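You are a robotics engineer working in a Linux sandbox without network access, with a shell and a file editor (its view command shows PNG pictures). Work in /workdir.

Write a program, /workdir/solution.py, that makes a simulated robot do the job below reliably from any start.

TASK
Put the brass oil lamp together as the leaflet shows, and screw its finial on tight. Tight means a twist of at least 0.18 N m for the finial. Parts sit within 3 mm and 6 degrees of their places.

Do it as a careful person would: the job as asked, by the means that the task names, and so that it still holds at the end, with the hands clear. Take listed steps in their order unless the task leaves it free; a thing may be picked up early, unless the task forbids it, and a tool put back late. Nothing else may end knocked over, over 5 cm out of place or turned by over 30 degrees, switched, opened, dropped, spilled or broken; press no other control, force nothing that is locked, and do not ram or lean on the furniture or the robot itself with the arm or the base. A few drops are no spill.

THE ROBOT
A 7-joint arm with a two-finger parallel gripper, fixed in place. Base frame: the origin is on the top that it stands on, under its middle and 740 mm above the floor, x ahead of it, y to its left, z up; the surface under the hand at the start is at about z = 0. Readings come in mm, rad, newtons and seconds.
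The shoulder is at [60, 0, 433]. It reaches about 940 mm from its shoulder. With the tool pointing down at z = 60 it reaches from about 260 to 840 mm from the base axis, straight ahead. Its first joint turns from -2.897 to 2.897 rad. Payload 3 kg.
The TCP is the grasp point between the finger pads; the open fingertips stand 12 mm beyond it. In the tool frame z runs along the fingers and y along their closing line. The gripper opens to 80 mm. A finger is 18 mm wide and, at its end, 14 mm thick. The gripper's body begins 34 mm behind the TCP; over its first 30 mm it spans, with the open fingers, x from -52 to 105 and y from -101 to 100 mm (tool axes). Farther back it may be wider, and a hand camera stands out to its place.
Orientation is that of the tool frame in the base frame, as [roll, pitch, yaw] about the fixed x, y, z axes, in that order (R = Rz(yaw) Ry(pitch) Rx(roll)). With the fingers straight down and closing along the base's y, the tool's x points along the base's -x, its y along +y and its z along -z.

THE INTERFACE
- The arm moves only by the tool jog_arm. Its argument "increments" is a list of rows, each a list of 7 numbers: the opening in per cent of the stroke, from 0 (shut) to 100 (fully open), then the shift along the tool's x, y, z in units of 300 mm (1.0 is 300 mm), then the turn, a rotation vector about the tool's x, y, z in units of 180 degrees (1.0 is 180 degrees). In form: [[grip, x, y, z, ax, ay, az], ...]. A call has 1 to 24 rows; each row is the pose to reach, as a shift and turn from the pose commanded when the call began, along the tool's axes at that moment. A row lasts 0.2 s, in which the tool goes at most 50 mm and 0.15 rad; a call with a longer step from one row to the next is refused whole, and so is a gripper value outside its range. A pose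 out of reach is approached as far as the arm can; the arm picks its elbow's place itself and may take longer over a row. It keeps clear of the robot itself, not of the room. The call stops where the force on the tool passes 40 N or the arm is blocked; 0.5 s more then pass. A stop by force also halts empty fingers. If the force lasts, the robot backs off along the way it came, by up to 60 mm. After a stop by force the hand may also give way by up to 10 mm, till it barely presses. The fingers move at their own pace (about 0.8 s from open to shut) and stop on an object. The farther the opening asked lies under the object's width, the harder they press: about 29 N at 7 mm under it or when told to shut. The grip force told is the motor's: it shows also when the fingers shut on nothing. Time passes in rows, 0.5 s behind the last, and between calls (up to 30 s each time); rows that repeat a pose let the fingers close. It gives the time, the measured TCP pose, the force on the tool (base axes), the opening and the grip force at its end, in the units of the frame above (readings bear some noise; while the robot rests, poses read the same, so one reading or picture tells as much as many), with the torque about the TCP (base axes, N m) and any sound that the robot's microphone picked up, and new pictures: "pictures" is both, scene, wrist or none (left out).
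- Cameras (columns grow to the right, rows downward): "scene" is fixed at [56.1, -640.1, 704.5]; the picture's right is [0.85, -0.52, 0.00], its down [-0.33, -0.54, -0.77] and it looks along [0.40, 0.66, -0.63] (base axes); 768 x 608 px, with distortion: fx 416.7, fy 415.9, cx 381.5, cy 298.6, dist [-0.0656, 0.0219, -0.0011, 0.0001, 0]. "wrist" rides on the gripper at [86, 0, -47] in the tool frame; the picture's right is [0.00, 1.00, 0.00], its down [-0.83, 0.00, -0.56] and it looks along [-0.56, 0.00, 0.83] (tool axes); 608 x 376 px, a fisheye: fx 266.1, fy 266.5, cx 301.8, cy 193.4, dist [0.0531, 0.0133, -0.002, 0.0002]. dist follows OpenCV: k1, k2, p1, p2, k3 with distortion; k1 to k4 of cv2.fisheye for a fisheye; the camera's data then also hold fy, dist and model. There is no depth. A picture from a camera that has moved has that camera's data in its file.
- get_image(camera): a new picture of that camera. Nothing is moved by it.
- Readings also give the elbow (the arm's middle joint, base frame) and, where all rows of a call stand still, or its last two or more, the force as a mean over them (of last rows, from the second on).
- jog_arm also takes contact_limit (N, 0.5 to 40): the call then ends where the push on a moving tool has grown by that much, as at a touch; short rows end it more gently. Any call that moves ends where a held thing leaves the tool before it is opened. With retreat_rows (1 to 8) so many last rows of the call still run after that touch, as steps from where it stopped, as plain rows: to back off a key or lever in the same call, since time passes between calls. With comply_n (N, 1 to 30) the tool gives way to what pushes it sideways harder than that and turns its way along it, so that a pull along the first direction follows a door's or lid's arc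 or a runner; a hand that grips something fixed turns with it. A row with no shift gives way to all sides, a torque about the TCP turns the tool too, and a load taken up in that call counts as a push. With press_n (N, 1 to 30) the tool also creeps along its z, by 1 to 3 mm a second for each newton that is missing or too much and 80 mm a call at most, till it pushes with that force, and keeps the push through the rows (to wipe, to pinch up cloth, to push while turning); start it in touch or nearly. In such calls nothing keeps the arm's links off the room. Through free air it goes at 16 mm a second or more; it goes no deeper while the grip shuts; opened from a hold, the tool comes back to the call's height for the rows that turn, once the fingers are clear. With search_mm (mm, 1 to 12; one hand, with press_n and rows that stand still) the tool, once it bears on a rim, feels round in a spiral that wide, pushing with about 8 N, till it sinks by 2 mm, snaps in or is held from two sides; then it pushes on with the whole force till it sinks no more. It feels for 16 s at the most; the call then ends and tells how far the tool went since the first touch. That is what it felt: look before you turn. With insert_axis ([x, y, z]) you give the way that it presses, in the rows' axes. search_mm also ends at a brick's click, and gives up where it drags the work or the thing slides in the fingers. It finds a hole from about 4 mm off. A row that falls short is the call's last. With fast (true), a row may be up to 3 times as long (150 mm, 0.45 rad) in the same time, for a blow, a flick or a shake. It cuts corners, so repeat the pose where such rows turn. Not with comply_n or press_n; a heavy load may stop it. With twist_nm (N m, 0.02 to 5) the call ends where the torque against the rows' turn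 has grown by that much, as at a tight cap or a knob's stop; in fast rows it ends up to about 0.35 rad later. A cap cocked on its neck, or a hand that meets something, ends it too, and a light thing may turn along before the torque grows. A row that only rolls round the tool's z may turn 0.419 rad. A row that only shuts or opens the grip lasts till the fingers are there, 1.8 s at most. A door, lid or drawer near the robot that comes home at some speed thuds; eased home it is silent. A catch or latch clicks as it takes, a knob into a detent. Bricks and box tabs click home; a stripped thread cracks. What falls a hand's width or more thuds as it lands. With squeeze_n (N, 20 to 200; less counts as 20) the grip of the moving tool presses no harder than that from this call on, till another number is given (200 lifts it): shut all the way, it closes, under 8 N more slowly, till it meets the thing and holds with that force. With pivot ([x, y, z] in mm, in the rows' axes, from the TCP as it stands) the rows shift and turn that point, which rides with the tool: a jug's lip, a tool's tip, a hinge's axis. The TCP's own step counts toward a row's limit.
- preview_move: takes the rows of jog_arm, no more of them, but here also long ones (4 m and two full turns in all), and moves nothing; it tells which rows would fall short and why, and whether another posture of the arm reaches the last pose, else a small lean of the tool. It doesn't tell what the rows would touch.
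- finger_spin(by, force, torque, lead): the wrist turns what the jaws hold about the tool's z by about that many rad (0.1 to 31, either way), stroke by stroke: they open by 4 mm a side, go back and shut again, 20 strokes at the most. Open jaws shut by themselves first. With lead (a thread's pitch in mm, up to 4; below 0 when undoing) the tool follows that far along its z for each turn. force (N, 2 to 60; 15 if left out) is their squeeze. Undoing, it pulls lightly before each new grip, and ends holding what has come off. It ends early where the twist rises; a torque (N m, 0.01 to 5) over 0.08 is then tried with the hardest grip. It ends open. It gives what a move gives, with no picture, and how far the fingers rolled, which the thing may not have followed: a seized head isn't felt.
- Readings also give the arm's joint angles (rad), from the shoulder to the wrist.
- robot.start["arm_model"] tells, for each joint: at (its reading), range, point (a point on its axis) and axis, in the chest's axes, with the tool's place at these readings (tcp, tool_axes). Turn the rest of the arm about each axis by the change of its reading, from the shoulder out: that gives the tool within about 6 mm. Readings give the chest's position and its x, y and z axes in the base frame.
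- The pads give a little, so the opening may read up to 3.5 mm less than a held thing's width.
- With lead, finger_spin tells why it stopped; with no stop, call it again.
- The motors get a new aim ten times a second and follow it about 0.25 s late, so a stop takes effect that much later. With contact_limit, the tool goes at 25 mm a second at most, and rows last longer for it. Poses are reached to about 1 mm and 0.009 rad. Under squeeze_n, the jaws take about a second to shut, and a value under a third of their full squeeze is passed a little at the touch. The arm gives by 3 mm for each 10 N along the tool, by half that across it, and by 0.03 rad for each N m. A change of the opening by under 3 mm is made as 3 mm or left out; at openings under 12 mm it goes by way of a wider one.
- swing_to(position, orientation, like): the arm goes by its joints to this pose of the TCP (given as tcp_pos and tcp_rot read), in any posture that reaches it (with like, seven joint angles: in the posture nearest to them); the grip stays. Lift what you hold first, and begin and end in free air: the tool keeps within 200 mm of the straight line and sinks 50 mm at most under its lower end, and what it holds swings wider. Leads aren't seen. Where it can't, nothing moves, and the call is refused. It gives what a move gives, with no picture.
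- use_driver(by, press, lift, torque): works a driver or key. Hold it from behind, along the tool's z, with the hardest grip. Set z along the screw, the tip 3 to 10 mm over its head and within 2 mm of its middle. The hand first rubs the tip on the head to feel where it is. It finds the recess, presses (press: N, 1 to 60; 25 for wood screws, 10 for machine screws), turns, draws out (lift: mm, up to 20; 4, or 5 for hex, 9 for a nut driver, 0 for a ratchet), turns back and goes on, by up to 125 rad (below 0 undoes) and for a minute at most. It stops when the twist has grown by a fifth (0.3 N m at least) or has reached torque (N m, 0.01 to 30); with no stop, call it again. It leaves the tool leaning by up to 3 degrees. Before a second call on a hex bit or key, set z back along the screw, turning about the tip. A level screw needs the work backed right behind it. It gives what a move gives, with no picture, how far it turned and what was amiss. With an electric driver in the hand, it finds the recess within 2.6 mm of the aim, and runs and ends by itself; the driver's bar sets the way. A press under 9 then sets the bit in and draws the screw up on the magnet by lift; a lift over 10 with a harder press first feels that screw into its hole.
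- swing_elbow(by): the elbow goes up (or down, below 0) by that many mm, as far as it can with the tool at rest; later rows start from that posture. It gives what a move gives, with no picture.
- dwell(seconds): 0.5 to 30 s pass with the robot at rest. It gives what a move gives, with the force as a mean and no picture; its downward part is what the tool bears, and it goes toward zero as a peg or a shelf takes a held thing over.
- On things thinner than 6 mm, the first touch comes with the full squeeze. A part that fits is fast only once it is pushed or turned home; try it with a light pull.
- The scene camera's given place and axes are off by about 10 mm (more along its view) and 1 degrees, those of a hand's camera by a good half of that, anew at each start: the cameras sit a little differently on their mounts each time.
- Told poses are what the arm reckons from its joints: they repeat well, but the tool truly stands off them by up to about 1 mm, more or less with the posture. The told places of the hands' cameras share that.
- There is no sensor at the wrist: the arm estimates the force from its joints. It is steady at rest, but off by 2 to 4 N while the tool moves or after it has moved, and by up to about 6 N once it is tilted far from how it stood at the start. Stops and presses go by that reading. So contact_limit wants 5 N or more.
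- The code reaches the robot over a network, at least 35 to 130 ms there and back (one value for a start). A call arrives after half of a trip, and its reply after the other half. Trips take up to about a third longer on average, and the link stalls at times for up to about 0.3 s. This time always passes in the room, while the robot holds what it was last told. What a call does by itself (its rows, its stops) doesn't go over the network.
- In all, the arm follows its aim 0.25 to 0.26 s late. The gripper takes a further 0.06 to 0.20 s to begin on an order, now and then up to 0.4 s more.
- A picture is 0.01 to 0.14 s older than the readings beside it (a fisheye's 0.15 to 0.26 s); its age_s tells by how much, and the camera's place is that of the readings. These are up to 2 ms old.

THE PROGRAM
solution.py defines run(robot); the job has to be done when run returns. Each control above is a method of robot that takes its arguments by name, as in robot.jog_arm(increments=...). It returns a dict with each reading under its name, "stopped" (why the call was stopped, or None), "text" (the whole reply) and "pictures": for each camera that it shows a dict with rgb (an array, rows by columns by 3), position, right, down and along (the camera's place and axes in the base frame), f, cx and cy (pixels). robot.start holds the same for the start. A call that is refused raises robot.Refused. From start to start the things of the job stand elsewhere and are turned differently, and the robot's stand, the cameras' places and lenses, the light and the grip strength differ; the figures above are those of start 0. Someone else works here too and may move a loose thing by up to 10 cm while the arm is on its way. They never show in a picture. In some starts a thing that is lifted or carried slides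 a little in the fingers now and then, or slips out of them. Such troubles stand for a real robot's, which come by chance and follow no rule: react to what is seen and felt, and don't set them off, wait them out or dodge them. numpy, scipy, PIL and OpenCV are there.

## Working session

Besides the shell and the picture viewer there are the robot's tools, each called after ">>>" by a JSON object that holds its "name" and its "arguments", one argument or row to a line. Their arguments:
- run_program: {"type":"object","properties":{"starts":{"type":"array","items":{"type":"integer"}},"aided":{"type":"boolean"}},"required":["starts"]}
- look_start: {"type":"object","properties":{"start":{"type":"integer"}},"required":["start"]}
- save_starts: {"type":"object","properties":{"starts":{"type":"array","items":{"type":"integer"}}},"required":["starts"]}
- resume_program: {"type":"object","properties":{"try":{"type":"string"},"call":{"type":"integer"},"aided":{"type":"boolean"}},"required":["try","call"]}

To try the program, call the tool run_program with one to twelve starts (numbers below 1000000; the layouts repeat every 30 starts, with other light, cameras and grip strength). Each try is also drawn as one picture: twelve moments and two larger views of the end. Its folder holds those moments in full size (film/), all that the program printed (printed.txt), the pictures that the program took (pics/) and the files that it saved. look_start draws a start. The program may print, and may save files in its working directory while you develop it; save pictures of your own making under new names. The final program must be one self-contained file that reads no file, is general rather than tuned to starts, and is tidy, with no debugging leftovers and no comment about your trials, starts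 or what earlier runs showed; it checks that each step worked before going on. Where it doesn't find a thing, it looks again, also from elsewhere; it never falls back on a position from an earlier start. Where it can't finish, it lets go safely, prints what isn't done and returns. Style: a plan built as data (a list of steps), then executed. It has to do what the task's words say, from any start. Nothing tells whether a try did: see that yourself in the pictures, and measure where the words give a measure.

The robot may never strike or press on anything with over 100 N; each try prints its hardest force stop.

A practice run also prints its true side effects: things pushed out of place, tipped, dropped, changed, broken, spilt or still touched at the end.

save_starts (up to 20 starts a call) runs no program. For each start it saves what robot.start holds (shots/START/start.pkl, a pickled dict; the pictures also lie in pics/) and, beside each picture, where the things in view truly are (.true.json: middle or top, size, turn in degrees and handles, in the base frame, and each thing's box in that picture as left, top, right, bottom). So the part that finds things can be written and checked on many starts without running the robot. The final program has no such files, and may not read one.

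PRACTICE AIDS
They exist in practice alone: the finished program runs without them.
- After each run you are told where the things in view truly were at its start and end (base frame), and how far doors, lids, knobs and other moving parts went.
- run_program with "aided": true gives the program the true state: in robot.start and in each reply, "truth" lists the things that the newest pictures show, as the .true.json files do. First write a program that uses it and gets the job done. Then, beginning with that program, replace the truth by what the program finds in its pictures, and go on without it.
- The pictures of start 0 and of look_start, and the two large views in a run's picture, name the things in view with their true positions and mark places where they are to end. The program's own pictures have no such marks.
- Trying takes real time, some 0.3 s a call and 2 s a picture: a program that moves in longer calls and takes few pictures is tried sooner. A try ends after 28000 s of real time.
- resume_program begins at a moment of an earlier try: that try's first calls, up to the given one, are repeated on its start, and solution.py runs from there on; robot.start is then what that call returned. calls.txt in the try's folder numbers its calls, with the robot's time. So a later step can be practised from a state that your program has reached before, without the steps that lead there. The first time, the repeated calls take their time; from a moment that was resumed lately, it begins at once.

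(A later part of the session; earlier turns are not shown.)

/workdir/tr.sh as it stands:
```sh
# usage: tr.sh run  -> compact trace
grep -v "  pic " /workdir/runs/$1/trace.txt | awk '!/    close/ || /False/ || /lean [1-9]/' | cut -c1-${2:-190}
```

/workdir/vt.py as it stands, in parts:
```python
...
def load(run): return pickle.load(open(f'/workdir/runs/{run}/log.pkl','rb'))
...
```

>>> {"name": "run_program", "arguments": {
  "starts": [26,2,6,10,11,18],
  "aided": true
}}

```text
start 26: the program ran to its end; ended at 936 s after 410 calls; force stops 0; side effects: none; picture: runs/030_start26/film.png
truly, at the start (base frame, mm): lamp foot middle [164.0, 304.0, 103.0], turned -31.0 degrees; bell piece middle [171.0, 142.0, 9.0], turned -97.0 degrees; vase piece middle [354.0, 480.0, 15.0], turned -164.0 degrees; disc piece middle [338.0, 51.0, 6.0], turned -92.0 degrees; spool piece middle [42.0, 466.0, 12.0], turned -81.0 degrees; large oil dish middle [345.0, 160.0, 13.0], turned -24.0 degrees; ball piece middle [216.0, 425.0, 10.0], turned -71.0 degrees; small oil dish middle [378.0, 366.0, 11.0], turned -4.0 degrees; cone piece middle [427.0, -47.0, 6.0], turned -32.0 degrees; finial middle [121.0, 443.0, 14.0], turned -138.0 degrees
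truly, at the end (base frame, mm): lamp foot middle [164.0, 305.0, 103.0], turned -31.0 degrees; bell piece middle [164.0, 304.0, 41.0], turned -48.0 degrees; vase piece middle [164.0, 305.0, 65.0], turned 126.0 degrees; disc piece middle [164.0, 305.0, 86.0], turned 8.0 degrees; large oil dish middle [165.0, 305.0, 129.0], turned -35.0 degrees; ball piece middle [164.0, 304.0, 152.0], turned -121.0 degrees; small oil dish middle [165.0, 304.0, 173.0], turned -64.0 degrees; cone piece middle [165.0, 305.0, 190.0], turned -3.0 degrees; finial middle [164.0, 305.0, 218.0], turned 30.0 degrees; leaflet middle [556.0, 317.0, 133.0], turned -96.0 degrees
start the finial on its thread: the finial could not be picked up
The lamp is put together and its finial is tight.

start 2: the program ran to its end; ended at 738 s after 296 calls; force stops 0; side effects: none; picture: runs/030_start2/film.png
truly, at the start (base frame, mm): lamp foot middle [295.0, 228.0, 103.0], turned -8.0 degrees; bell piece middle [170.0, 165.0, 9.0], turned -98.0 degrees; vase piece middle [303.0, 551.0, 15.0], turned -122.0 degrees; disc piece middle [188.0, 37.0, 6.0], turned -53.0 degrees; spool piece middle [177.0, 461.0, 12.0], turned 18.0 degrees; large oil dish middle [345.0, 18.0, 13.0], turned 33.0 degrees; ball piece middle [184.0, 298.0, 10.0], turned 163.0 degrees; small oil dish middle [100.0, 261.0, 11.0], turned -88.0 degrees; cone piece middle [226.0, -114.0, 6.0], turned -125.0 degrees; finial middle [253.0, 331.0, 14.0], turned 14.0 degrees; leaflet middle [535.0, 333.0, 133.0], turned -94.0 degrees
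truly, at the end (base frame, mm): lamp foot middle [295.0, 228.0, 103.0], turned -7.0 degrees; bell piece middle [295.0, 228.0, 41.0], turned -60.0 degrees; vase piece middle [295.0, 227.0, 65.0], turned 138.0 degrees; disc piece middle [295.0, 228.0, 86.0], turned -33.0 degrees; large oil dish middle [295.0, 228.0, 129.0], turned 113.0 degrees; ball piece middle [295.0, 228.0, 152.0], turned 102.0 degrees; small oil dish middle [295.0, 228.0, 173.0], turned -138.0 degrees; cone piece middle [295.0, 228.0, 190.0], turned -55.0 degrees; finial middle [295.0, 228.0, 218.0], turned -21.0 degrees; leaflet middle [535.0, 333.0, 133.0], turned -94.0 degrees
screw the finial tight: the spinning was cut short: the arm has no room for the strokes
The lamp is put together and its finial is tight.

start 6: the program ran to its end; ended at 1028 s after 453 calls; force stops 0; side effects: none; picture: runs/030_start6/film.png
truly, at the start (base frame, mm): lamp foot middle [448.0, -29.0, 103.0], turned 43.0 degrees; bell piece middle [340.0, 5.0, 9.0], turned -141.0 degrees; vase piece middle [519.0, 110.0, 15.0], turned 100.0 degrees; disc piece middle [243.0, -1.0, 6.0], turned 2.0 degrees; spool piece middle [371.0, -108.0, 12.0], turned 53.0 degrees; large oil dish middle [286.0, -187.0, 13.0], turned -137.0 degrees; ball piece middle [602.0, 70.0, 10.0], turned 50.0 degrees; small oil dish middle [356.0, 157.0, 11.0], turned 149.0 degrees; cone piece middle [217.0, -303.0, 6.0], turned 62.0 degrees; finial middle [676.0, 73.0, 14.0], turned 49.0 degrees; leaflet middle [654.0, -156.0, 133.0], turned -133.0 degrees
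truly, at the end (base frame, mm): lamp foot middle [448.0, -30.0, 103.0], turned 42.0 degrees; bell piece middle [448.0, -30.0, 41.0], turned 158.0 degrees; vase piece middle [448.0, -30.0, 65.0], turned 18.0 degrees; disc piece middle [448.0, -30.0, 86.0], turned -29.0 degrees; large oil dish middle [448.0, -30.0, 129.0], turned -121.0 degrees; ball piece middle [448.0, -30.0, 152.0], turned -26.0 degrees; small oil dish middle [448.0, -30.0, 173.0], turned 88.0 degrees; cone piece middle [448.0, -30.0, 190.0], turned 70.0 degrees; finial middle [448.0, -30.0, 218.0], turned -5.0 degrees; leaflet middle [654.0, -156.0, 133.0], turned -133.0 degrees
start the finial on its thread: the finial slipped out of the fingers
The lamp is put together and its finial is tight.

start 10: the program ran to its end; ended at 681 s after 296 calls; force stops 0; side effects: none; picture: runs/030_start10/film.png
truly, at the start (base frame, mm): lamp foot middle [533.0, 465.0, 103.0], turned 13.0 degrees; bell piece middle [269.0, 27.0, 9.0], turned -133.0 degrees; vase piece middle [352.0, 305.0, 15.0], turned -65.0 degrees; disc piece middle [296.0, 191.0, 6.0], turned -142.0 degrees; spool piece middle [662.0, 422.0, 12.0], turned 51.0 degrees; large oil dish middle [392.0, 43.0, 13.0], turned -135.0 degrees; ball piece middle [441.0, 385.0, 10.0], turned 125.0 degrees; small oil dish middle [561.0, 200.0, 11.0], turned -34.0 degrees; cone piece middle [511.0, 100.0, 6.0], turned -171.0 degrees; finial middle [474.0, 284.0, 14.0], turned -169.0 degrees
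truly, at the end (base frame, mm): lamp foot middle [533.0, 465.0, 103.0], turned 13.0 degrees; bell piece middle [533.0, 466.0, 41.0], turned -23.0 degrees; vase piece middle [533.0, 465.0, 65.0], turned -75.0 degrees; disc piece middle [533.0, 465.0, 86.0], turned -83.0 degrees; spool piece middle [534.0, 465.0, 104.0], turned 83.0 degrees; large oil dish middle [534.0, 465.0, 129.0], turned -45.0 degrees; ball piece middle [534.0, 465.0, 152.0], turned 95.0 degrees; small oil dish middle [534.0, 466.0, 173.0], turned -15.0 degrees; cone piece middle [534.0, 465.0, 190.0], turned -172.0 degrees; finial middle [533.0, 465.0, 218.0], turned 78.0 degrees
The lamp is put together and its finial is tight.

start 11: the program ran to its end; ended at 884 s after 398 calls; force stops 0; side effects: none; picture: runs/030_start11/film.png
truly, at the start (base frame, mm): lamp foot middle [447.0, 14.0, 103.0], turned -161.0 degrees; bell piece middle [264.0, 109.0, 9.0], turned -175.0 degrees; vase piece middle [606.0, 300.0, 15.0], turned -2.0 degrees; disc piece middle [316.0, 185.0, 6.0], turned 166.0 degrees; spool piece middle [355.0, 129.0, 12.0], turned 161.0 degrees; large oil dish middle [210.0, -200.0, 13.0], turned 168.0 degrees; ball piece middle [590.0, 178.0, 10.0], turned 146.0 degrees; small oil dish middle [340.0, -88.0, 11.0], turned -47.0 degrees; cone piece middle [419.0, -117.0, 6.0], turned -134.0 degrees; finial middle [553.0, 96.0, 14.0], turned -72.0 degrees; leaflet middle [577.0, -215.0, 133.0], turned -129.0 degrees
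truly, at the end (base frame, mm): lamp foot middle [447.0, 14.0, 103.0], turned -161.0 degrees; bell piece middle [447.0, 14.0, 41.0], turned 155.0 degrees; vase piece middle [447.0, 15.0, 65.0], turned -82.0 degrees; disc piece middle [447.0, 15.0, 86.0], turned 106.0 degrees; large oil dish middle [447.0, 14.0, 129.0], turned -143.0 degrees; ball piece middle [447.0, 14.0, 152.0], turned 76.0 degrees; small oil dish middle [447.0, 14.0, 173.0], turned -7.0 degrees; cone piece middle [446.0, 14.0, 190.0], turned 26.0 degrees; finial middle [447.0, 14.0, 218.0], turned 21.0 degrees; leaflet middle [577.0, -215.0, 133.0], turned -129.0 degrees
The lamp is put together and its finial is tight.

start 18: the program ran to its end; ended at 738 s after 328 calls; force stops 5, the hardest at 60 N; side effects: oil finial is still touched; picture: runs/030_start18/film.png
truly, at the start (base frame, mm): lamp foot middle [198.0, 421.0, 103.0], turned -14.0 degrees; bell piece middle [372.0, 228.0, 9.0], turned -114.0 degrees; vase piece middle [440.0, 646.0, 15.0], turned 100.0 degrees; disc piece middle [260.0, -15.0, 6.0], turned -29.0 degrees; spool piece middle [452.0, 456.0, 12.0], turned 154.0 degrees; large oil dish middle [285.0, 123.0, 13.0], turned 155.0 degrees; ball piece middle [398.0, 533.0, 10.0], turned -45.0 degrees; small oil dish middle [368.0, 381.0, 11.0], turned 154.0 degrees; cone piece middle [263.0, 262.0, 6.0], turned 116.0 degrees; finial middle [476.0, 373.0, 14.0], turned -114.0 degrees
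truly, at the end (base frame, mm): lamp foot middle [198.0, 420.0, 103.0], turned -14.0 degrees; bell piece middle [198.0, 421.0, 41.0], turned -114.0 degrees; vase piece middle [199.0, 421.0, 65.0], turned 30.0 degrees; large oil dish middle [198.0, 421.0, 129.0], turned -175.0 degrees; small oil dish middle [199.0, 420.0, 173.0], turned 154.0 degrees; cone piece middle [198.0, 420.0, 190.0], turned 146.0 degrees; finial middle [198.0, 420.0, 218.0], turned 102.0 degrees
start the finial on its thread: the fingers did not close on the finial as they should
screw the finial tight: the arm does not get where it should
screw the finial tight: the arm does not get where it should
screw the finial tight: the arm does not get where it should
screw the finial tight: the arm does not get where it should
screw the finial tight: the arm does not get where it should
Stopped, as it did not work in 6 attempts. Not done: screw the finial tight
```

```bash
cd /workdir; sh tr.sh 030_start18 260 | tail -48; echo; sh tr.sh 030_start2 230 | tail -28
```

```text
 712.3   ! arm room -93 screw_tight [ 2.7  0.7 -1.3  2.5  1.1  0.8  2.1]
 713.1   ! arm room -93 screw_tight [ 2.7  0.7 -1.3  2.5  1.1  0.8  2.1]
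 714.3   ! arm room -93 screw_tight [ 2.7  0.7 -1.3  2.5  1.1  0.8  2.1]
 715.1   ! arm room -93 screw_tight [ 2.7  0.7 -1.3  2.5  1.1  0.8  2.1]
 715.1   wrench False (97.0, -14.0)
 715.9   ! arm room -93 screw_tight [ 2.7  0.7 -1.3  2.5  1.1  0.8  2.1]
 717.5   ! arm room -93 screw_tight [ 2.7  0.7 -1.3  2.5  1.1  0.8  2.1]
 718.2   ! arm room -93 screw_tight [ 2.7  0.7 -1.3  2.5  1.1  0.8  2.1]
 719.4   ! arm room -93 screw_tight [ 2.7  0.7 -1.3  2.5  1.1  0.8  2.1]
 720.2   ! arm room -93 screw_tight [ 2.7  0.7 -1.3  2.5  1.1  0.8  2.1]
 720.2   wrench False (97.0, -14.0)
 721.0   ! arm room -93 screw_tight [ 2.7  0.7 -1.3  2.5  1.1  0.8  2.1]
 722.5   ! arm room -93 screw_tight [ 2.7  0.7 -1.3  2.5  1.1  0.8  2.1]
 723.3   ! arm room -93 screw_tight [ 2.7  0.7 -1.3  2.5  1.1  0.8  2.1]
 724.5   ! arm room -93 screw_tight [ 2.7  0.7 -1.3  2.5  1.1  0.8  2.1]
 725.3   ! arm room -93 screw_tight [ 2.7  0.7 -1.3  2.5  1.1  0.8  2.1]
 725.3   wrench False (97.0, -14.0)
 726.1   ! arm room -92 leave>move [ 2.7  0.7 -1.3  2.5  1.1  0.8  2.1]
 727.1   ! arm room -92 screw_tight [ 2.7  0.7 -1.3  2.5  1.1  0.8  2.1]
 728.4   ! swing_to screw_tight>visit>travel tcp [199.6 413.8 205.8] gap 42.5 F [-0.4, 0.8, 1.2] the force on the tool passed its limit at 40 N (the readings are from after the stop); the commanded pose is n  
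 728.4   ! arm room -91 screw_tight>visit>travel [ 2.7  0.7 -1.3  2.5  1.   0.8  2.1]
 728.4   ! swing off False [ 2.   0.3 -0.7  2.5  0.5  0.7  1.8] [ 2.7  0.7 -1.3  2.5  1.   0.8  2.1]
 728.4   X travel Failure the arm does not get where it should
 728.4   X visit Failure the arm does not get where it should
 729.3   ! arm room -91 screw_tight [ 2.7  0.7 -1.3  2.5  1.   0.8  2.1]
 730.5   ! swing_to screw_tight>visit>travel tcp [199.7 412.5 205.7] gap 42.5 F [-1.6, -0.1, 6.0] the force on the tool passed its limit at 41 N (the readings are from after the stop); the commanded pose is n  
 730.5   ! arm room -86 screw_tight>visit>travel [ 2.6  0.6 -1.3  2.5  1.   0.8  2. ]
 730.5   ! swing off False [ 2.   0.3 -0.6  2.5  0.5  0.7  1.4] [ 2.6  0.6 -1.3  2.5  1.   0.8  2. ]
 730.5   X travel Failure the arm does not get where it should
 730.5   X visit Failure the arm does not get where it should
 731.7   ! arm room -86 screw_tight [ 2.6  0.6 -1.3  2.5  1.   0.8  2. ]
 733.0   ! swing_to screw_tight>visit>travel tcp [200.  412.  205.9] gap 42.5 F [1.6, 2.3, 1.8] the force on the tool passed its limit at 42 N (the readings are from after the stop); the commanded pose is n  
 733.0   ! arm room -79 screw_tight>visit>travel [ 2.6  0.6 -1.3  2.5  0.9  0.8  2. ]
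 733.0   ! swing off False [ 1.9  0.3 -0.6  2.5  0.5  0.7  1. ] [ 2.6  0.6 -1.3  2.5  0.9  0.8  2. ]
 733.0   X travel Failure the arm does not get where it should
 733.0   X visit Failure the arm does not get where it should
 733.9   ! arm room -79 screw_tight [ 2.6  0.6 -1.3  2.5  0.9  0.8  2. ]
 735.4   ! swing_to screw_tight>visit>travel tcp [200.9 410.  206.4] gap 42.5 F [0.7, 1.0, 2.3] the force on the tool passed its limit at 55 N (the readings are from after the stop); the commanded pose is n  
 735.4   ! arm room -65 screw_tight>visit>travel [ 2.6  0.5 -1.2  2.5  0.8  0.8  1.8]
 735.4   ! swing off False [ 1.9  0.3 -0.6  2.5  0.5  0.7  0.6] [ 2.6  0.5 -1.2  2.5  0.8  0.8  1.8]
 735.4   X travel Failure the arm does not get where it should
 735.4   X visit Failure the arm does not get where it should
 736.4   ! arm room -65 screw_tight [ 2.6  0.5 -1.2  2.5  0.8  0.8  1.8]
 737.9   ! swing_to screw_tight>visit>travel tcp [202.1 408.2 206.5] gap 42.5 F [1.1, -0.6, 3.3] the force on the tool passed its limit at 60 N (the readings are from after the stop); the commanded pose is n  
 737.9   ! arm room -54 screw_tight>visit>travel [ 2.5  0.5 -1.2  2.5  0.8  0.8  1.6]
 737.9   ! swing off False [ 1.9  0.3 -0.6  2.5  0.4  0.7  0.2] [ 2.5  0.5 -1.2  2.5  0.8  0.8  1.6]
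 737.9   X travel Failure the arm does not get where it should
 737.9   X visit Failure the arm does not get where it should

 472.5 sight lamp [294.9 228.1   0. ] [-0.1  0.1] q [ 1.9 -0.4 -1.1  2.9 -0.7  0.6 -0.8]
 482.4   ! jog_arm start_thread>enter tcp [295.  228.4 220.3] gap 26.5 F [-0.7, 1.1, 0.0] stopped in row 3: it sank and bears again, or is held from two sides; the commanded pose is now the measured o  
 482.4 enter [  0.7  -0.4 202.5]
 501.7   ! finger_spin start_thread tcp [296.  227.5 219. ] gap 41.6 F [0.0, -0.8, 0.4]   6.004
 511.9   ! swing off True [ 0.5  0.   0.1  2.4  0.1  1.  -2.9] [ 0.7  0.  -0.1  2.4  0.1  1.  -2.9]
 512.6     height finial 6.0 [   6.  1076.5 1225. ] [295.0, 228.0, 223.0]
 512.6 sits_at finial True real 560 q [ 0.7  0.  -0.1  2.4  0.1  1.  -2.9]
 563.8   ! finger_spin screw_tight tcp [295.5 227.7 214.6] gap 41.4 F [-0.8, 0.6, 0.3]   13.998
 570.0   ! arm room -10 screw_tight [-0.4 -0.4  1.3  2.9  0.9  0.5  2.1]
 571.4   ! arm room -88 screw_tight [-0.5 -0.7  1.5  2.9  1.2  0.8  2.1]
 594.2   ! finger_spin screw_tight tcp [295.1 227.9 214.5] gap 26.9 F [-0.1, -0.2, -0.5] the arm has no room for the strokes  0.0
 594.2   ! arm room -99 screw_tight [-0.5 -0.7  1.5  2.8  1.2  0.8  2.1]
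 595.4   ! arm room -99 screw_tight [-0.5 -0.7  1.5  2.8  1.2  0.8  2.1]
 596.2   ! arm room -99 leave>move [-0.5 -0.7  1.5  2.8  1.2  0.8  2.1]
 597.1   ! arm room -99 screw_tight [-0.5 -0.7  1.5  2.8  1.2  0.8  2.1]
 667.8   ! finger_spin screw_tight tcp [295.5 228.  214.6] gap 41.4 F [-1.0, 0.0, 0.0]   13.998
 703.0   ! finger_spin screw_tight tcp [295.6 227.9 214. ] gap 41.6 F [-1.1, -0.4, 0.2] the twist at the wrist rose to the torque asked for  3.787
 704.8   before 10.0 -8.0
 710.2   ! jog_arm screw_tight tcp [295.5 227.9 213.7] gap 26.2 F [-0.2, 0.0, -0.2] stopped in row 3: the torque grew by the amount asked; the commanded pose is now the measured one  
 712.1   wrench True (4.0, -8.0)
 715.9   ! jog_arm screw_tight tcp [295.  227.5 213.4] gap 26.5 F [-0.3, -0.3, -0.6] stopped in row 2: the torque grew by the amount asked; the commanded pose is now the measured one  
 717.8   wrench True (-7.0, -8.0)
 721.6   ! jog_arm screw_tight tcp [295.2 227.8 214.2] gap 26.5 F [0.7, -1.2, 0.2] stopped in row 3: the torque grew by the amount asked; the commanded pose is now the measured one  
 723.5   wrench True (-18.0, -8.0)
 727.8   ! jog_arm screw_tight tcp [294.9 227.8 214.2] gap 26.5 F [-1.1, -0.8, 0.4] stopped in row 2: the torque grew by the amount asked; the commanded pose is now the measured one  
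 729.8   wrench True (-21.0, -7.0)
 738.3     height finial 0.5 [  0.5 867.  990. ] [295.0, 228.0, 218.0]
 738.3 sits_at finial True real 929 q [ 0.6  0.   0.   2.4  0.1  1.  -2.9]
```

View /workdir/runs/030_start18/film.png

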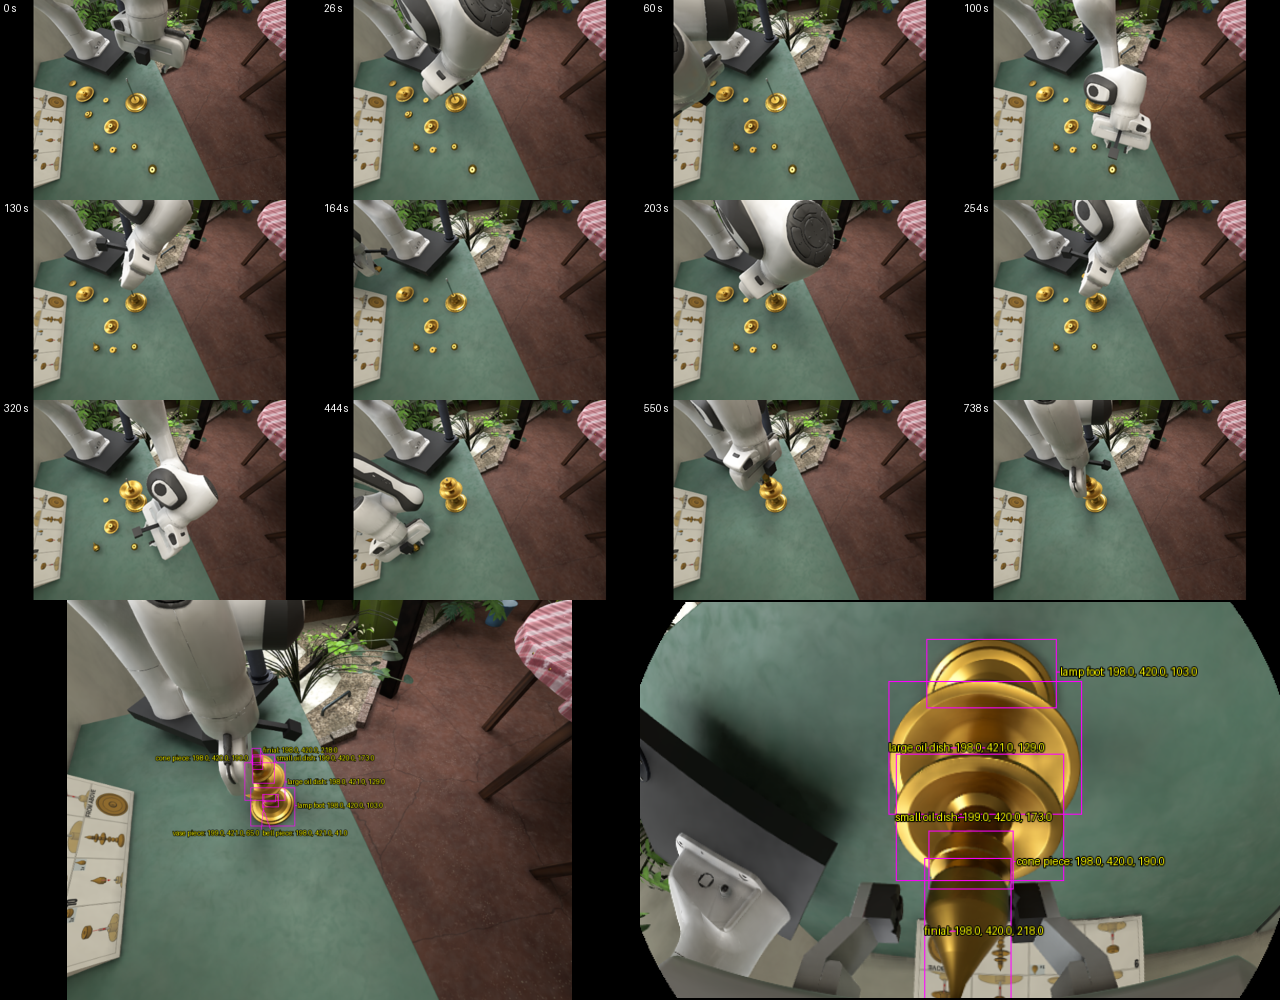

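```bash
cd /workdir; sh tr.sh 030_start18 230 | awk '$1>440 && $1<712' | awk '!/arm room/ || n++<8'; python3 - <<'EOF'
import pickle
for run in ['030_start18','030_start2','030_start26','030_start6','030_start10','030_start11']:
  L=pickle.load(open(f'/workdir/runs/{run}/log.pkl','rb'));print(run)
  for t,r,d in L[-8:-3]: print('  ',t,r['tcp_pos'],r['tcp_rot'],r['joint angles'])
EOF
```

```text
 447.3   X take Failure the fingers did not close on the finial as they should
 449.5 sits_at finial False real 513 q [ 0.2  0.6  0.4  2.5  0.  -0.2 -0.6]
 467.6 take finial moving_grips True q [ 1.1  0.6 -0.5  2.5  2.5  1.   0.4] tilt 0.90 gap 26.1 N 37.9
 467.6   ! detour 4
 487.2 put_down []
 492.7 search ['finial']
 508.1 take finial threading_grips True q [ 1.6  0.2  0.   2.9 -0.1  0.1  0.1] tilt 0.00 gap 26.5 N 37.9
 512.3     close finial moved [-0.   0.5 -0.3] lean 1 n 80 bore 0 res 0.23 err [-0.6 -0.1 -0.7] tilt 0
 512.3 sight lamp [198.4 421.2   0. ] [0.4 0.2] q [ 1.3  0.2 -0.1  2.3  0.   0.6  0. ]
 521.5   ! jog_arm start_thread>enter tcp [198.4 420.3 220.1] gap 26.5 F [3.2, 0.6, 0.2] stopped in row 3: it sank and bears again, or is held from two sides; the commanded pose is now the measured o  
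 521.5 enter [ -0.2  -0.7 201.9]
 550.0   ! finger_spin start_thread tcp [198.4 420.7 219.2] gap 41.8 F [0.8, 1.5, 0.0]   6.004
 558.1     height finial 7.0 [   7.  1097.5 1282. ] [198.0, 421.0, 223.0]
 558.1 sits_at finial True real 630 q [ 0.6  0.2  0.4  2.3  0.3  0.9 -2.3]
 561.7   ! swing off True [ 1.3 -0.   0.   2.6  0.   0.6 -2.4] [ 1.  -0.   0.2  2.6  0.   0.6 -2.4]
 617.5   ! finger_spin screw_tight tcp [198.  421.  215.4] gap 41.2 F [0.7, 1.3, 0.6]   13.998
 675.6   ! finger_spin screw_tight tcp [198.6 420.  212.3] gap 41.6 F [-0.4, 2.7, -0.7]   13.998
 700.3   ! finger_spin screw_tight tcp [198.6 420.4 213.5] gap 41.2 F [-0.1, 0.6, -0.6] the twist at the wrist rose to the torque asked for  3.595
 702.1   before 97.0 -14.0
 705.7   ! arm room -93 screw_tight [ 2.7  0.7 -1.3  2.5  1.1  0.8  2.1]
 707.2   ! arm room -93 screw_tight [ 2.7  0.7 -1.3  2.5  1.1  0.8  2.1]
 708.0   ! arm room -93 screw_tight [ 2.7  0.7 -1.3  2.5  1.1  0.8  2.1]
 709.2   ! arm room -93 screw_tight [ 2.7  0.7 -1.3  2.5  1.1  0.8  2.1]
 710.0   ! arm room -93 screw_tight [ 2.7  0.7 -1.3  2.5  1.1  0.8  2.1]
 710.0   wrench False (97.0, -14.0)
 710.8   ! arm room -93 screw_tight [ 2.7  0.7 -1.3  2.5  1.1  0.8  2.1]
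030_start18
   start_thread>fetch>take [49.2, 341.5, 17.9] [-3.14, 0.0, -1.571] [1.614, 0.716, -0.021, 2.677, -0.049, -0.251, 0.077]
   start_thread>enter>sight [229.8, 503.1, 246.5] [-3.14, 0.002, -1.922] [1.309, 0.239, -0.063, 2.292, 0.023, 0.611, 0.009]
   is_on_thread>sits_at [286.1, 422.1, 272.1] [3.14, 0.349, -0.002] [0.576, 0.154, 0.422, 2.32, 0.295, 0.897, -2.349]
   screw_tight [198.6, 420.4, 213.5] [-3.142, 0.004, 3.044] [0.829, 0.136, 0.403, 2.59, -0.14, 0.429, 1.452]
   screw_tight [198.4, 421.4, 214.2] [-3.142, 0.002, 1.599] [2.697, 0.681, -1.332, 2.501, 1.056, 0.778, 2.073]
030_start2
   start_thread>enter>sight [244.2, 292.4, 247.4] [3.138, -0.001, -0.874] [1.95, -0.401, -1.094, 2.855, -0.674, 0.592, -0.789]
   is_on_thread>sits_at [386.1, 263.4, 280.9] [-3.14, 0.351, 0.349] [0.717, 0.037, -0.075, 2.405, 0.12, 1.04, -2.927]
   screw_tight [295.6, 227.9, 214.0] [3.138, -0.005, 2.641] [0.609, -0.143, 0.185, 2.953, 0.099, 0.328, 1.197]
   screw_tight [295.5, 227.9, 213.7] [-3.141, 0.004, -2.852] [0.681, -0.14, 0.099, 2.955, 0.038, 0.325, 0.456]
   screw_tight [295.0, 227.5, 213.3] [-3.142, 0.002, -2.646] [0.702, -0.141, 0.079, 2.955, 0.033, 0.325, 0.251]
030_start26
   start_thread>enter>sight [225.8, 344.8, 247.1] [3.14, 0.005, -2.618] [2.337, -0.386, -1.34, 2.744, -0.703, 0.604, 1.098]
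   is_on_thread>sits_at [187.1, 410.5, 286.6] [-3.141, 0.345, 1.395] [1.302, 0.056, -0.017, 2.36, -0.042, 1.068, -3.225]
   screw_tight [164.0, 304.3, 212.8] [-3.141, 0.002, -1.581] [0.637, -0.187, 0.712, 2.96, 0.372, 0.342, -0.571]
   screw_tight [164.1, 304.4, 213.4] [-3.14, 0.0, 2.072] [0.211, -0.332, 1.243, 2.92, 0.785, 0.454, 1.773]
   screw_tight [165.2, 304.0, 214.4] [-3.137, 0.002, 1.585] [0.068, -0.546, 1.438, 2.882, 1.065, 0.634, 2.072]
030_start6
   screw_tight [447.4, -29.3, 213.9] [3.138, 0.0, 2.443] [-0.058, 0.005, -0.017, 2.766, 0.009, 0.37, 0.614]
   screw_tight [447.3, -29.3, 213.9] [-3.142, -0.005, 2.449] [-0.056, 0.003, -0.019, 2.763, 0.007, 0.38, 0.611]
   screw_tight [446.8, -29.2, 213.9] [3.142, 0.0, 2.927] [-0.058, 0.003, -0.017, 2.766, 0.002, 0.372, 0.138]
   screw_tight [447.4, -29.4, 213.7] [-3.138, -0.004, 3.14] [-0.033, 0.005, -0.044, 2.763, -0.01, 0.377, -0.065]
   screw_tight [447.4, -29.3, 214.6] [3.142, 0.005, -2.649] [-0.033, 0.002, -0.042, 2.766, 0.007, 0.368, -0.572]
030_start10
   start_thread>enter>sight [600.4, 516.8, 246.5] [-3.142, 0.002, -2.443] [0.754, 0.834, 0.014, 1.288, -0.01, 1.019, 0.07]
   is_on_thread>sits_at [463.4, 401.6, 279.1] [-3.14, 0.349, -2.442] [0.838, 0.199, -0.058, 2.388, -0.084, 0.208, 0.162]
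   screw_tight [533.9, 465.4, 213.5] [-3.14, 0.005, -3.005] [0.677, 0.625, 0.112, 1.759, -0.099, 0.759, 0.703]
   screw_tight [533.7, 465.4, 214.7] [3.141, 0.001, -1.92] [0.494, 0.649, 0.314, 1.752, -0.267, 0.782, -0.283]
   screw_tight [533.6, 465.2, 213.9] [-3.141, 0.002, -2.114] [0.525, 0.642, 0.279, 1.756, -0.237, 0.775, -0.106]
030_start11
   start_thread>enter>sight [523.3, 31.6, 247.5] [3.138, -0.005, -2.962] [0.08, 0.084, -0.012, 2.515, 0.007, 0.548, -0.117]
   is_on_thread>sits_at [494.1, -76.2, 284.3] [3.142, 0.347, -1.051] [-0.572, 0.044, 0.318, 2.403, 0.284, 0.963, -2.539]
   screw_tight [446.6, 14.0, 214.3] [3.141, 0.002, -1.693] [0.016, 0.0, 0.021, 2.77, 0.007, 0.372, -1.419]
   screw_tight [447.0, 14.0, 213.7] [-3.142, 0.0, -0.304] [0.014, 0.003, 0.021, 2.768, 0.0, 0.372, -2.801]
   screw_tight [447.0, 14.2, 214.0] [-3.141, 0.0, -0.347] [0.014, 0.002, 0.023, 2.768, 0.0, 0.372, -2.758]
```

```bash
cd /workdir; python3 - <<'EOF'
import pickle
L=pickle.load(open(f'/workdir/runs/030_start18/log.pkl','rb'))
for t,r,d in L[-4:]: print('  ',t,r['tcp_pos'],r['tcp_rot'],r['joint angles'],r['stopped'],'\n',r['text'][:700],'\n')
EOF
tail -45 runs/030_start18/calls.txt | tr '\n' ';'; sh tr.sh 030_start26 200 | awk '$1>400' | grep -v "arm room" | head -90
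```

```text
   screw_tight [198.4, 421.4, 214.2] [-3.142, 0.002, 1.599] [2.697, 0.681, -1.332, 2.501, 1.056, 0.778, 2.073] None 
 time: 710.0
tcp_pos: [198.4, 421.4, 214.2]
tcp_rot: [-3.142, 0.002, 1.599]
contact_force: [1.0, 3.0, -1.3]
mean force: [1.11, 2.97, -1.29]
moment: [-0.32, 0.08, -0.14]
finger_gap: 42.5
finger_force: 0.1
joint angles: [2.697, 0.681, -1.332, 2.501, 1.056, 0.778, 2.073]
elbow: [-99.0, 164.0, 665.9]
joints allow a turn about the tool's z of: [0.0, -6.283]
chest position: [-0.1, 0.0, 433.0]
chest axes: [[1.0, 0.0, 0.0], [0.0, 1.0, 0.0], [0.0, 0.0, 1.0]] 

   screw_tight [198.4, 421.4, 214.1] [-3.142, 0.002, 1.599] [2.697, 0.681, -1.332, 2.501, 1.056, 0.778, 2.073] None 
 time: 715.1
tcp_pos: [198.4, 421.4, 214.1]
tcp_rot: [-3.142, 0.002, 1.599]
contact_force: [1.0, 3.0, -1.4]
mean force: [1.08, 2.99, -1.31]
moment: [-0.32, 0.1, -0.16]
finger_gap: 42.5
finger_force: 0.0
joint angles: [2.697, 0.681, -1.332, 2.501, 1.056, 0.778, 2.073]
elbow: [-99.0, 164.0, 665.9]
joints allow a turn about the tool's z of: [0.0, -6.283]
chest position: [-0.1, 0.0, 433.0]
chest axes: [[1.0, 0.0, 0.0], [0.0, 1.0, 0.0], [0.0, 0.0, 1.0]] 

   screw_tight [198.4, 421.4, 214.0] [-3.142, 0.002, 1.599] [2.697, 0.681, -1.33, 2.501, 1.056, 0.778, 2.073] None 
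 time: 720.2
tcp_pos: [198.4, 421.4, 214.0]
tcp_rot: [-3.142, 0.002, 1.599]
contact_force: [1.2, 3.3, -1.6]
mean force: [1.16, 3.27, -1.59]
moment: [-0.38, 0.14, -0.18]
finger_gap: 42.5
finger_force: 0.0
joint angles: [2.697, 0.681, -1.33, 2.501, 1.056, 0.778, 2.073]
elbow: [-98.8, 164.9, 666.1]
joints allow a turn about the tool's z of: [0.0, -6.283]
chest position: [-0.1, 0.0, 433.0]
chest axes: [[1.0, 0.0, 0.0], [0.0, 1.0, 0.0], [0.0, 0.0, 1.0]] 

   screw_tight [198.4, 421.4, 213.9] [-3.142, 0.002, 1.599] [2.697, 0.681, -1.33, 2.501, 1.056, 0.778, 2.073] None 
 time: 725.3
tcp_pos: [198.4, 421.4, 213.9]
tcp_rot: [-3.142, 0.002, 1.599]
contact_force: [1.0, 3.3, -1.6]
mean force: [1.16, 3.26, -1.56]
moment: [-0.39, 0.12, -0.16]
finger_gap: 42.5
finger_force: 0.0
joint angles: [2.697, 0.681, -1.33, 2.501, 1.056, 0.778, 2.073]
elbow: [-98.8, 164.9, 666.1]
joints allow a turn about the tool's z of: [0.0, -6.283]
chest position: [-0.1, 0.0, 433.0]
chest axes: [[1.0, 0.0, 0.0], [0.0, 1.0, 0.0], [0.0, 0.0, 1.0]] 

281 559.7 s jog_arm;282 561.7 s swing_to;283 561.8 s preview_move;284 563.1 s jog_arm;285 565.1 s jog_arm;286 617.5 s finger_spin;287 618.5 s jog_arm;288 623.6 s jog_arm;289 675.6 s finger_spin;290 676.6 s jog_arm;291 681.8 s jog_arm;292 700.3 s finger_spin;293 701.3 s jog_arm;294 702.1 s jog_arm;295 705.7 s jog_arm;296 707.2 s jog_arm;297 708.0 s jog_arm;298 709.2 s jog_arm;299 710.0 s jog_arm;300 710.8 s jog_arm;301 712.3 s jog_arm;302 713.1 s jog_arm;303 714.3 s jog_arm;304 715.1 s jog_arm;305 715.9 s jog_arm;306 717.5 s jog_arm;307 718.2 s jog_arm;308 719.4 s jog_arm;309 720.2 s jog_arm;310 721.0 s jog_arm;311 722.5 s jog_arm;312 723.3 s jog_arm;313 724.5 s jog_arm;314 725.3 s jog_arm;315 726.1 s jog_arm;316 727.1 s jog_arm;317 728.4 s swing_to;318 729.3 s jog_arm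;319 730.5 s swing_to;320 731.7 s jog_arm;321 733.0 s swing_to;322 733.9 s jog_arm;323 735.4 s swing_to;324 736.4 s jog_arm;325 737.9 s swing_to; 413.9 take finial moving_grips True q [ 1.   0.5  0.3  2.3  0.   0.6 -2.5] tilt -0.25 gap 26.7 N 20.8
 423.1   ! jog_arm start_thread>fetch>stand_up>put_down>move tcp [ 52.7 466.6  16.8] gap 26.7 F [-0.1, -1.2, 0.9] stopped in row 11: the force on the tool changed by as much as was asked; the commande
 426.7 put_down [('finial', array([ 32.6, 455.3,  10.1]), array([-0.4, -0.8, -0.4]))]
 443.1     close finial False n 70 bore 0 res 1.62
 445.9 take finial moving_grips True q [1.4 0.5 0.2 2.3 0.  0.6 0.4] tilt 0.20 gap 27.4 N 20.9
 458.1 put_down [('finial', array([ 37.2, 456.2,  10.1]), array([-0.5, -0.7, -0.4]))]
 476.8 take finial moving_grips True q [ 1.3  0.5  0.4  2.5 -2.2  0.9 -0.3] tilt 0.90 gap 26.4 N 20.9
 487.3   ! jog_arm start_thread>fetch>stand_up>put_down>move tcp [ 50.4 513.8  18.4] gap 26.4 F [-0.4, 0.4, 0.2] stopped in row 10: the force on the tool changed by as much as was asked; the commanded
 490.8 put_down [('finial', array([ 37.8, 525.6,  10.1]), array([-0.3,  0.9, -0.4]))]
 509.0 take finial moving_grips True q [ 1.7  0.8 -0.   1.6 -0.1  1.2 -3.3] tilt -0.52 gap 26.4 N 20.9
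 521.9 put_down [('finial', array([ 54.2, 525.9,  10.1]), array([ 0.8,  0.5, -0.4]))]
 539.9 take finial moving_grips True q [0.9 1.1 0.5 1.4 0.2 1.4 0.7] tilt 0.90 gap 26.7 N 21.4
 548.2   ! jog_arm start_thread>fetch>stand_up>put_down>move tcp [ 42.6 514.1  17.8] gap 26.7 F [1.1, 0.2, 1.7] stopped in row 10: the force on the tool changed by as much as was asked; the commanded 
 551.7 put_down [('finial', array([ 50.2, 527.3,  10.1]), array([ 0.5,  0.8, -0.4]))]
 570.4 take finial moving_grips True q [ 1.2  0.8  0.3  1.7  0.   1.1 -2.7] tilt -0.52 gap 26.4 N 20.5
 583.5 put_down [('finial', array([ 53.1, 514.8,  10.1]), array([ 0.8, -0.4, -0.4]))]
 600.1 take finial moving_grips True q [ 1.7  0.6 -0.3  2.3  1.6  1.   0.5] tilt 0.90 gap 26.4 N 21.1
 613.5 put_down [('finial', array([ 46.8, 520.6,  13.5]), array([0.5, 0.9, 0. ]))]
 630.0 take finial moving_grips True q [1.4 0.9 0.1 1.5 0.  1.6 0.2] tilt 0.90 gap 28.4 N 20.8
 641.4   ! jog_arm start_thread>fetch>stand_up>put_down>move tcp [ 49.5 516.5  19.5] gap 28.4 F [0.0, -0.2, 0.9] stopped in row 10: the force on the tool changed by as much as was asked; the commanded
 645.0 put_down []
 649.6     height finial None [  -6. -344.  688.] [50.0, 512.0, 22.0]
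 649.6 sits_at finial False real 667 q [ 0.8  0.   0.2  2.4  0.1  1.  -2.9]
 669.5 take finial threading_grips True q [ 1.6  0.5  0.   2.3 -0.   0.3  1.2] tilt -0.00 gap 26.4 N 21.2
 674.1     close finial moved [ 0.4  0.3 -0.6] lean 1 n 61 bore 0 res 0.23 err [ 0.9  0.9 -0.6] tilt 0
 674.1 sight lamp [164.7 304.7   0. ] [0.7 0.7] q [ 2.3 -0.4 -1.3  2.7 -0.7  0.6  1.1]
 683.2   ! jog_arm start_thread>enter tcp [164.5 304.4 220.1] gap 26.4 F [-1.0, -1.3, 0.8] stopped in row 3: it sank and bears again, or is held from two sides; the commanded pose is now the measured 
 683.2 enter [  0.7   0.1 201. ]
 722.0   ! finger_spin start_thread tcp [164.2 304.4 220.3] gap 41.6 F [0.1, 1.3, -0.3]   6.004
 732.4     height finial 3.5 [   3.5  963.  1126. ] [164.0, 304.0, 223.0]
 732.4 sits_at finial True real 765 q [ 1.3  0.1 -0.   2.4 -0.   1.1 -3.2]
 781.9   ! finger_spin screw_tight tcp [163.8 304.3 215.8] gap 41.6 F [0.0, 1.9, -0.7]   13.998
 847.5   ! finger_spin screw_tight tcp [164.1 304.3 212.9] gap 41.6 F [-0.3, 0.4, -0.4]   13.998
 895.5   ! finger_spin screw_tight tcp [164.  304.3 212.8] gap 41.6 F [-0.6, 2.0, -0.5] the twist at the wrist rose to the torque asked for  3.997
 897.2   before 47.0 -31.0
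 904.7   ! jog_arm screw_tight tcp [164.1 304.4 213.4] gap 26.4 F [-2.0, 0.3, 0.4] stopped in row 2: the torque grew by the amount asked; the commanded pose is now the measured one  
 906.6   wrench True (40.0, -31.0)
 912.8   wrench False (30.0, -31.0)
 917.5   ! jog_arm screw_tight tcp [164.1 304.7 213.4] gap 26.1 F [-0.6, 0.3, 0.9] stopped in row 3: the torque grew by the amount asked; the commanded pose is now the measured one  
 919.4   wrench True (30.0, -31.0)
 923.8   ! jog_arm screw_tight tcp [164.4 303.8 214.2] gap 26.4 F [-2.0, 1.2, 0.4] stopped in row 2: the torque grew by the amount asked; the commanded pose is now the measured one  
 925.7   wrench True (30.0, -31.0)
 935.7   ! swing off True [ 0.9  0.   0.2  2.4  0.1  1.  -2.9] [ 0.7  0.   0.4  2.4  0.1  1.  -2.9]
 936.4     height finial -1.0 [ -1. 850. 919.] [164.0, 305.0, 218.0]
 936.4 sits_at finial True real 1300 q [ 0.7  0.   0.4  2.4  0.1  1.  -2.9]
```

```bash
cd /workdir; for r in 6 11; do echo == $r; sh tr.sh 030_start$r 170 | awk '$1>400' | grep -v "arm room" | grep -E "take|put_down \[|X |close finial|wrench" ; done; for r in 26 2 6 10 11 18; do echo == $r; grep -E "^ *[0-9.]+ calibrate| X |arm room|preview|refused" runs/030_start$r/trace.txt | awk '$1<440' | cut -c1-200 | head -8; done; grep -n "4[0-3][0-9]\.[0-9] s" runs/030_start26/calls.txt | tr '\n' ';'
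```

```text
== 6
 418.8 take finial endwise_grips True q [ 0.7  0.7 -0.5  2.2 -0.1  0.1 -2.1] tilt 0.40 gap 44.2 N 21.9
 431.6 put_down [('finial', array([532.6, 214.2,  13.5]), array([0.9, 0.5, 0. ]))]
 447.7 take finial moving_grips True q [ 0.4  0.9 -0.   1.5 -0.   1.6 -0. ] tilt 0.90 gap 26.4 N 22.1
 462.5 put_down [('finial', array([536.1, 207.4,  22. ]), array([0., 0., 1.]))]
 477.1   ! jog_arm start_thread>fetch>take>leave>move tcp [535.7 207.  121.3] gap 0.0 F [-0.4, 1.1, 0.3] stopped in row 10: the held thing left the tool; the commanded po
 478.4   X check_hold Failure the finial slipped out of the fingers
 478.4   X take Failure the finial slipped out of the fingers
 500.2 take finial moving_grips True q [ 0.4  0.4  0.   2.4 -0.   0.3 -0.9] tilt 0.00 gap 26.7 N 22.0
 512.1 put_down [('finial', array([473.5, 181.3,  10.1]), array([-0.4, -0.8, -0.4]))]
 529.2 take finial moving_grips True q [ 0.8  0.4 -0.4  2.5  2.2  0.7  0.4] tilt 0.75 gap 26.4 N 22.2
 542.9 put_down [('finial', array([544.3, 209.3,  10.1]), array([ 0.9, -0. , -0.4]))]
 561.1 take finial moving_grips True q [ 0.2  0.8  0.2  1.6  0.   1.2 -2.8] tilt -0.52 gap 26.4 N 22.4
 573.4 put_down [('finial', array([540.5, 216.5,  13.5]), array([ 0.9, -0.5,  0. ]))]
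 591.9 take finial moving_grips True q [-0.2  1.1  0.4  1.3  0.2  1.4  0.6] tilt 0.90 gap 26.4 N 22.0
 608.2 put_down []
 627.3 take finial threading_grips True q [ 0.4  0.5 -0.   2.3  0.   0.4  1.1] tilt 0.00 gap 26.4 N 22.0
 631.0     close finial moved [ 0.4 -0.1 -0.6] lean 1 n 23 bore 0 res 0.24 err [ 0.4  0.5 -0.8] tilt 0
 896.6   wrench False (-5.0, 43.0)
 903.6   wrench False (-5.0, 43.0)
 910.3   wrench False (-5.0, 43.0)
 917.1   wrench False (-6.0, 43.0)
 967.3   wrench False (-7.0, 43.0)
 974.1   wrench False (-7.0, 43.0)
 981.6   wrench False (-8.0, 43.0)
 987.8   wrench True (-4.0, 43.0)
1002.2   wrench False (-4.0, 43.0)
1008.4   wrench True (-4.0, 43.0)
1014.2   wrench False (-5.0, 42.0)
1020.7   wrench True (-5.0, 42.0)
== 11
 422.4 take finial moving_grips True q [ 1.   0.6 -0.6  2.3 -0.1  0.4 -1.2] tilt 0.40 gap 26.7 N 32.7
 434.2 put_down [('finial', array([528.8, 224.8,  10.1]), array([ 0.5, -0.8, -0.4]))]
 453.6 take finial moving_grips True q [-0.4  0.7  0.6  2.1  0.1  0.6 -2.1] tilt -0.52 gap 26.2 N 33.2
 466.3 put_down [('finial', array([526. , 213.4,  10.1]), array([ 0.9,  0.1, -0.4]))]
 481.5 take finial moving_grips True q [ 0.2  0.8  0.2  1.7  0.   1.2 -2.9] tilt -0.53 gap 26.2 N 33.4
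 495.3 put_down [('finial', array([519. , 222.9,  10.1]), array([ 0.2, -0.9, -0.4]))]
 513.2 take finial moving_grips True q [ 0.6  0.6 -0.4  2.2  1.5  1.1  0.4] tilt 0.90 gap 26.5 N 32.7
 526.5 put_down [('finial', array([534.4, 237.4,  10.1]), array([ 0.9, -0.2, -0.4]))]
 541.9 take finial moving_grips True q [-0.   1.2  0.3  1.2  0.2  1.6  0.6] tilt 0.90 gap 26.2 N 33.0
 554.7 put_down [('finial', array([524.1, 220.7,  10.1]), array([ 0.6, -0.7, -0.4]))]
 570.6 take finial moving_grips True q [ 1.1  0.5 -0.5  2.4 -0.1  0.3  1.5] tilt -0.25 gap 26.7 N 33.2
 588.2 put_down []
 598.7     close finial False n 63 bore 0 res 1.09
 609.3 take finial moving_grips True q [ 1.7  0.9 -0.8  2.1  0.3  0.6  1.8] tilt -0.52 gap 26.5 N 32.7
 627.1 put_down []
 645.6 take finial threading_grips True q [0.7 0.4 0.  2.5 0.  0.3 0. ] tilt 0.00 gap 26.5 N 32.8
 648.9     close finial moved [ 0.8 -0.  -0.9] lean 2 n 77 bore 0 res 0.25 err [-0.2 -0.4 -0.7] tilt 0
 860.5   wrench True (39.0, -161.0)
 866.8   wrench True (22.0, -161.0)
 872.7   wrench True (22.0, -161.0)
 878.1   wrench True (21.0, -161.0)
== 26
  13.0 calibrate [-18.7  -3.4   2.7] spread 0.09 tips 0 things 8 named 8
  27.7 calibrate [-12.5  -3.4  13.4] spread 0.15 tips 0 things 10 named 10
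  27.7 calibrate [-12.   -3.7  13.5] spread 0.17 tips 3 things 10 named 10
== 2
  10.8 calibrate [-6.2  4.8  1.3] spread 0.12 tips 0 things 8 named 8
  27.2 calibrate [-3.5  2.3  4.3] spread 0.10 tips 0 things 10 named 10
  27.2 calibrate [-2.9  1.5  4.4] spread 0.13 tips 3 things 10 named 10
== 6
  12.2 calibrate [-2.   1.4  0.7] spread 0.11 tips 0 things 9 named 9
  28.0 calibrate [-5.7  4.2 -5.1] spread 0.10 tips 0 things 10 named 10
  28.0 calibrate [-4.5  3.9 -5.2] spread 0.13 tips 3 things 10 named 10
 399.5   X visit OutOfReach no pose for it is in reach and clear
 399.5   X take OutOfReach no pose for it is in reach and clear
== 10
  11.7 calibrate [-2.6  2.2  0.2] spread 0.09 tips 0 things 10 named 10
  28.4 calibrate [-1.8  4.2  2.6] spread 0.11 tips 0 things 10 named 10
  28.4 calibrate [-1.5  3.9  2.4] spread 0.12 tips 3 things 10 named 10
== 11
  11.5 calibrate [-8.4 -1.6  2.3] spread 0.09 tips 0 things 10 named 10
  28.6 calibrate [-6.4 -3.9  9.4] spread 0.11 tips 0 things 10 named 10
  28.6 calibrate [-5.6 -4.3  9.6] spread 0.14 tips 3 things 10 named 10
== 18
  13.2 calibrate [ 2.8  2.  -0.9] spread 0.11 tips 0 things 10 named 10
  29.5 calibrate [ 1.8  2.2 -7. ] spread 0.13 tips 0 things 10 named 10
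  29.5 calibrate [ 2.4  1.6 -6.7] spread 0.15 tips 3 things 10 named 10
 140.9   X travel OutOfReach no clear way leads there
 140.9   X visit OutOfReach no pose for it is in reach and clear
 140.9   X take OutOfReach no pose for it is in reach and clear
 144.3   ! refused swing_to was refused: it found no way there; nothing moved
 148.1   ! refused swing_to was refused: it found no way there; nothing moved
201:201 400.4 s jog_arm;202:202 403.0 s swing_to;203:203 403.1 s preview_move;204:204 403.8 s jog_arm;205:205 405.6 s jog_arm;206:206 406.3 s jog_arm;207:207 408.9 s jog_arm;208:208 410.3 s jog_arm;209:209 411.1 s jog_arm;210:210 413.9 s jog_arm;211:211 416.8 s swing_to;212:212 416.9 s preview_move;213:213 418.4 s jog_arm;214:214 420.4 s jog_arm;215:215 423.1 s jog_arm;216:216 424.4 s jog_arm;217:217 426.0 s jog_arm;218:218 426.7 s jog_arm;219:219 427.9 s jog_arm;220:220 435.0 s swing_to;221:221 435.0 s preview_move;222:222 435.8 s jog_arm;223:223 437.6 s jog_arm;224:224 438.4 s jog_arm;
```

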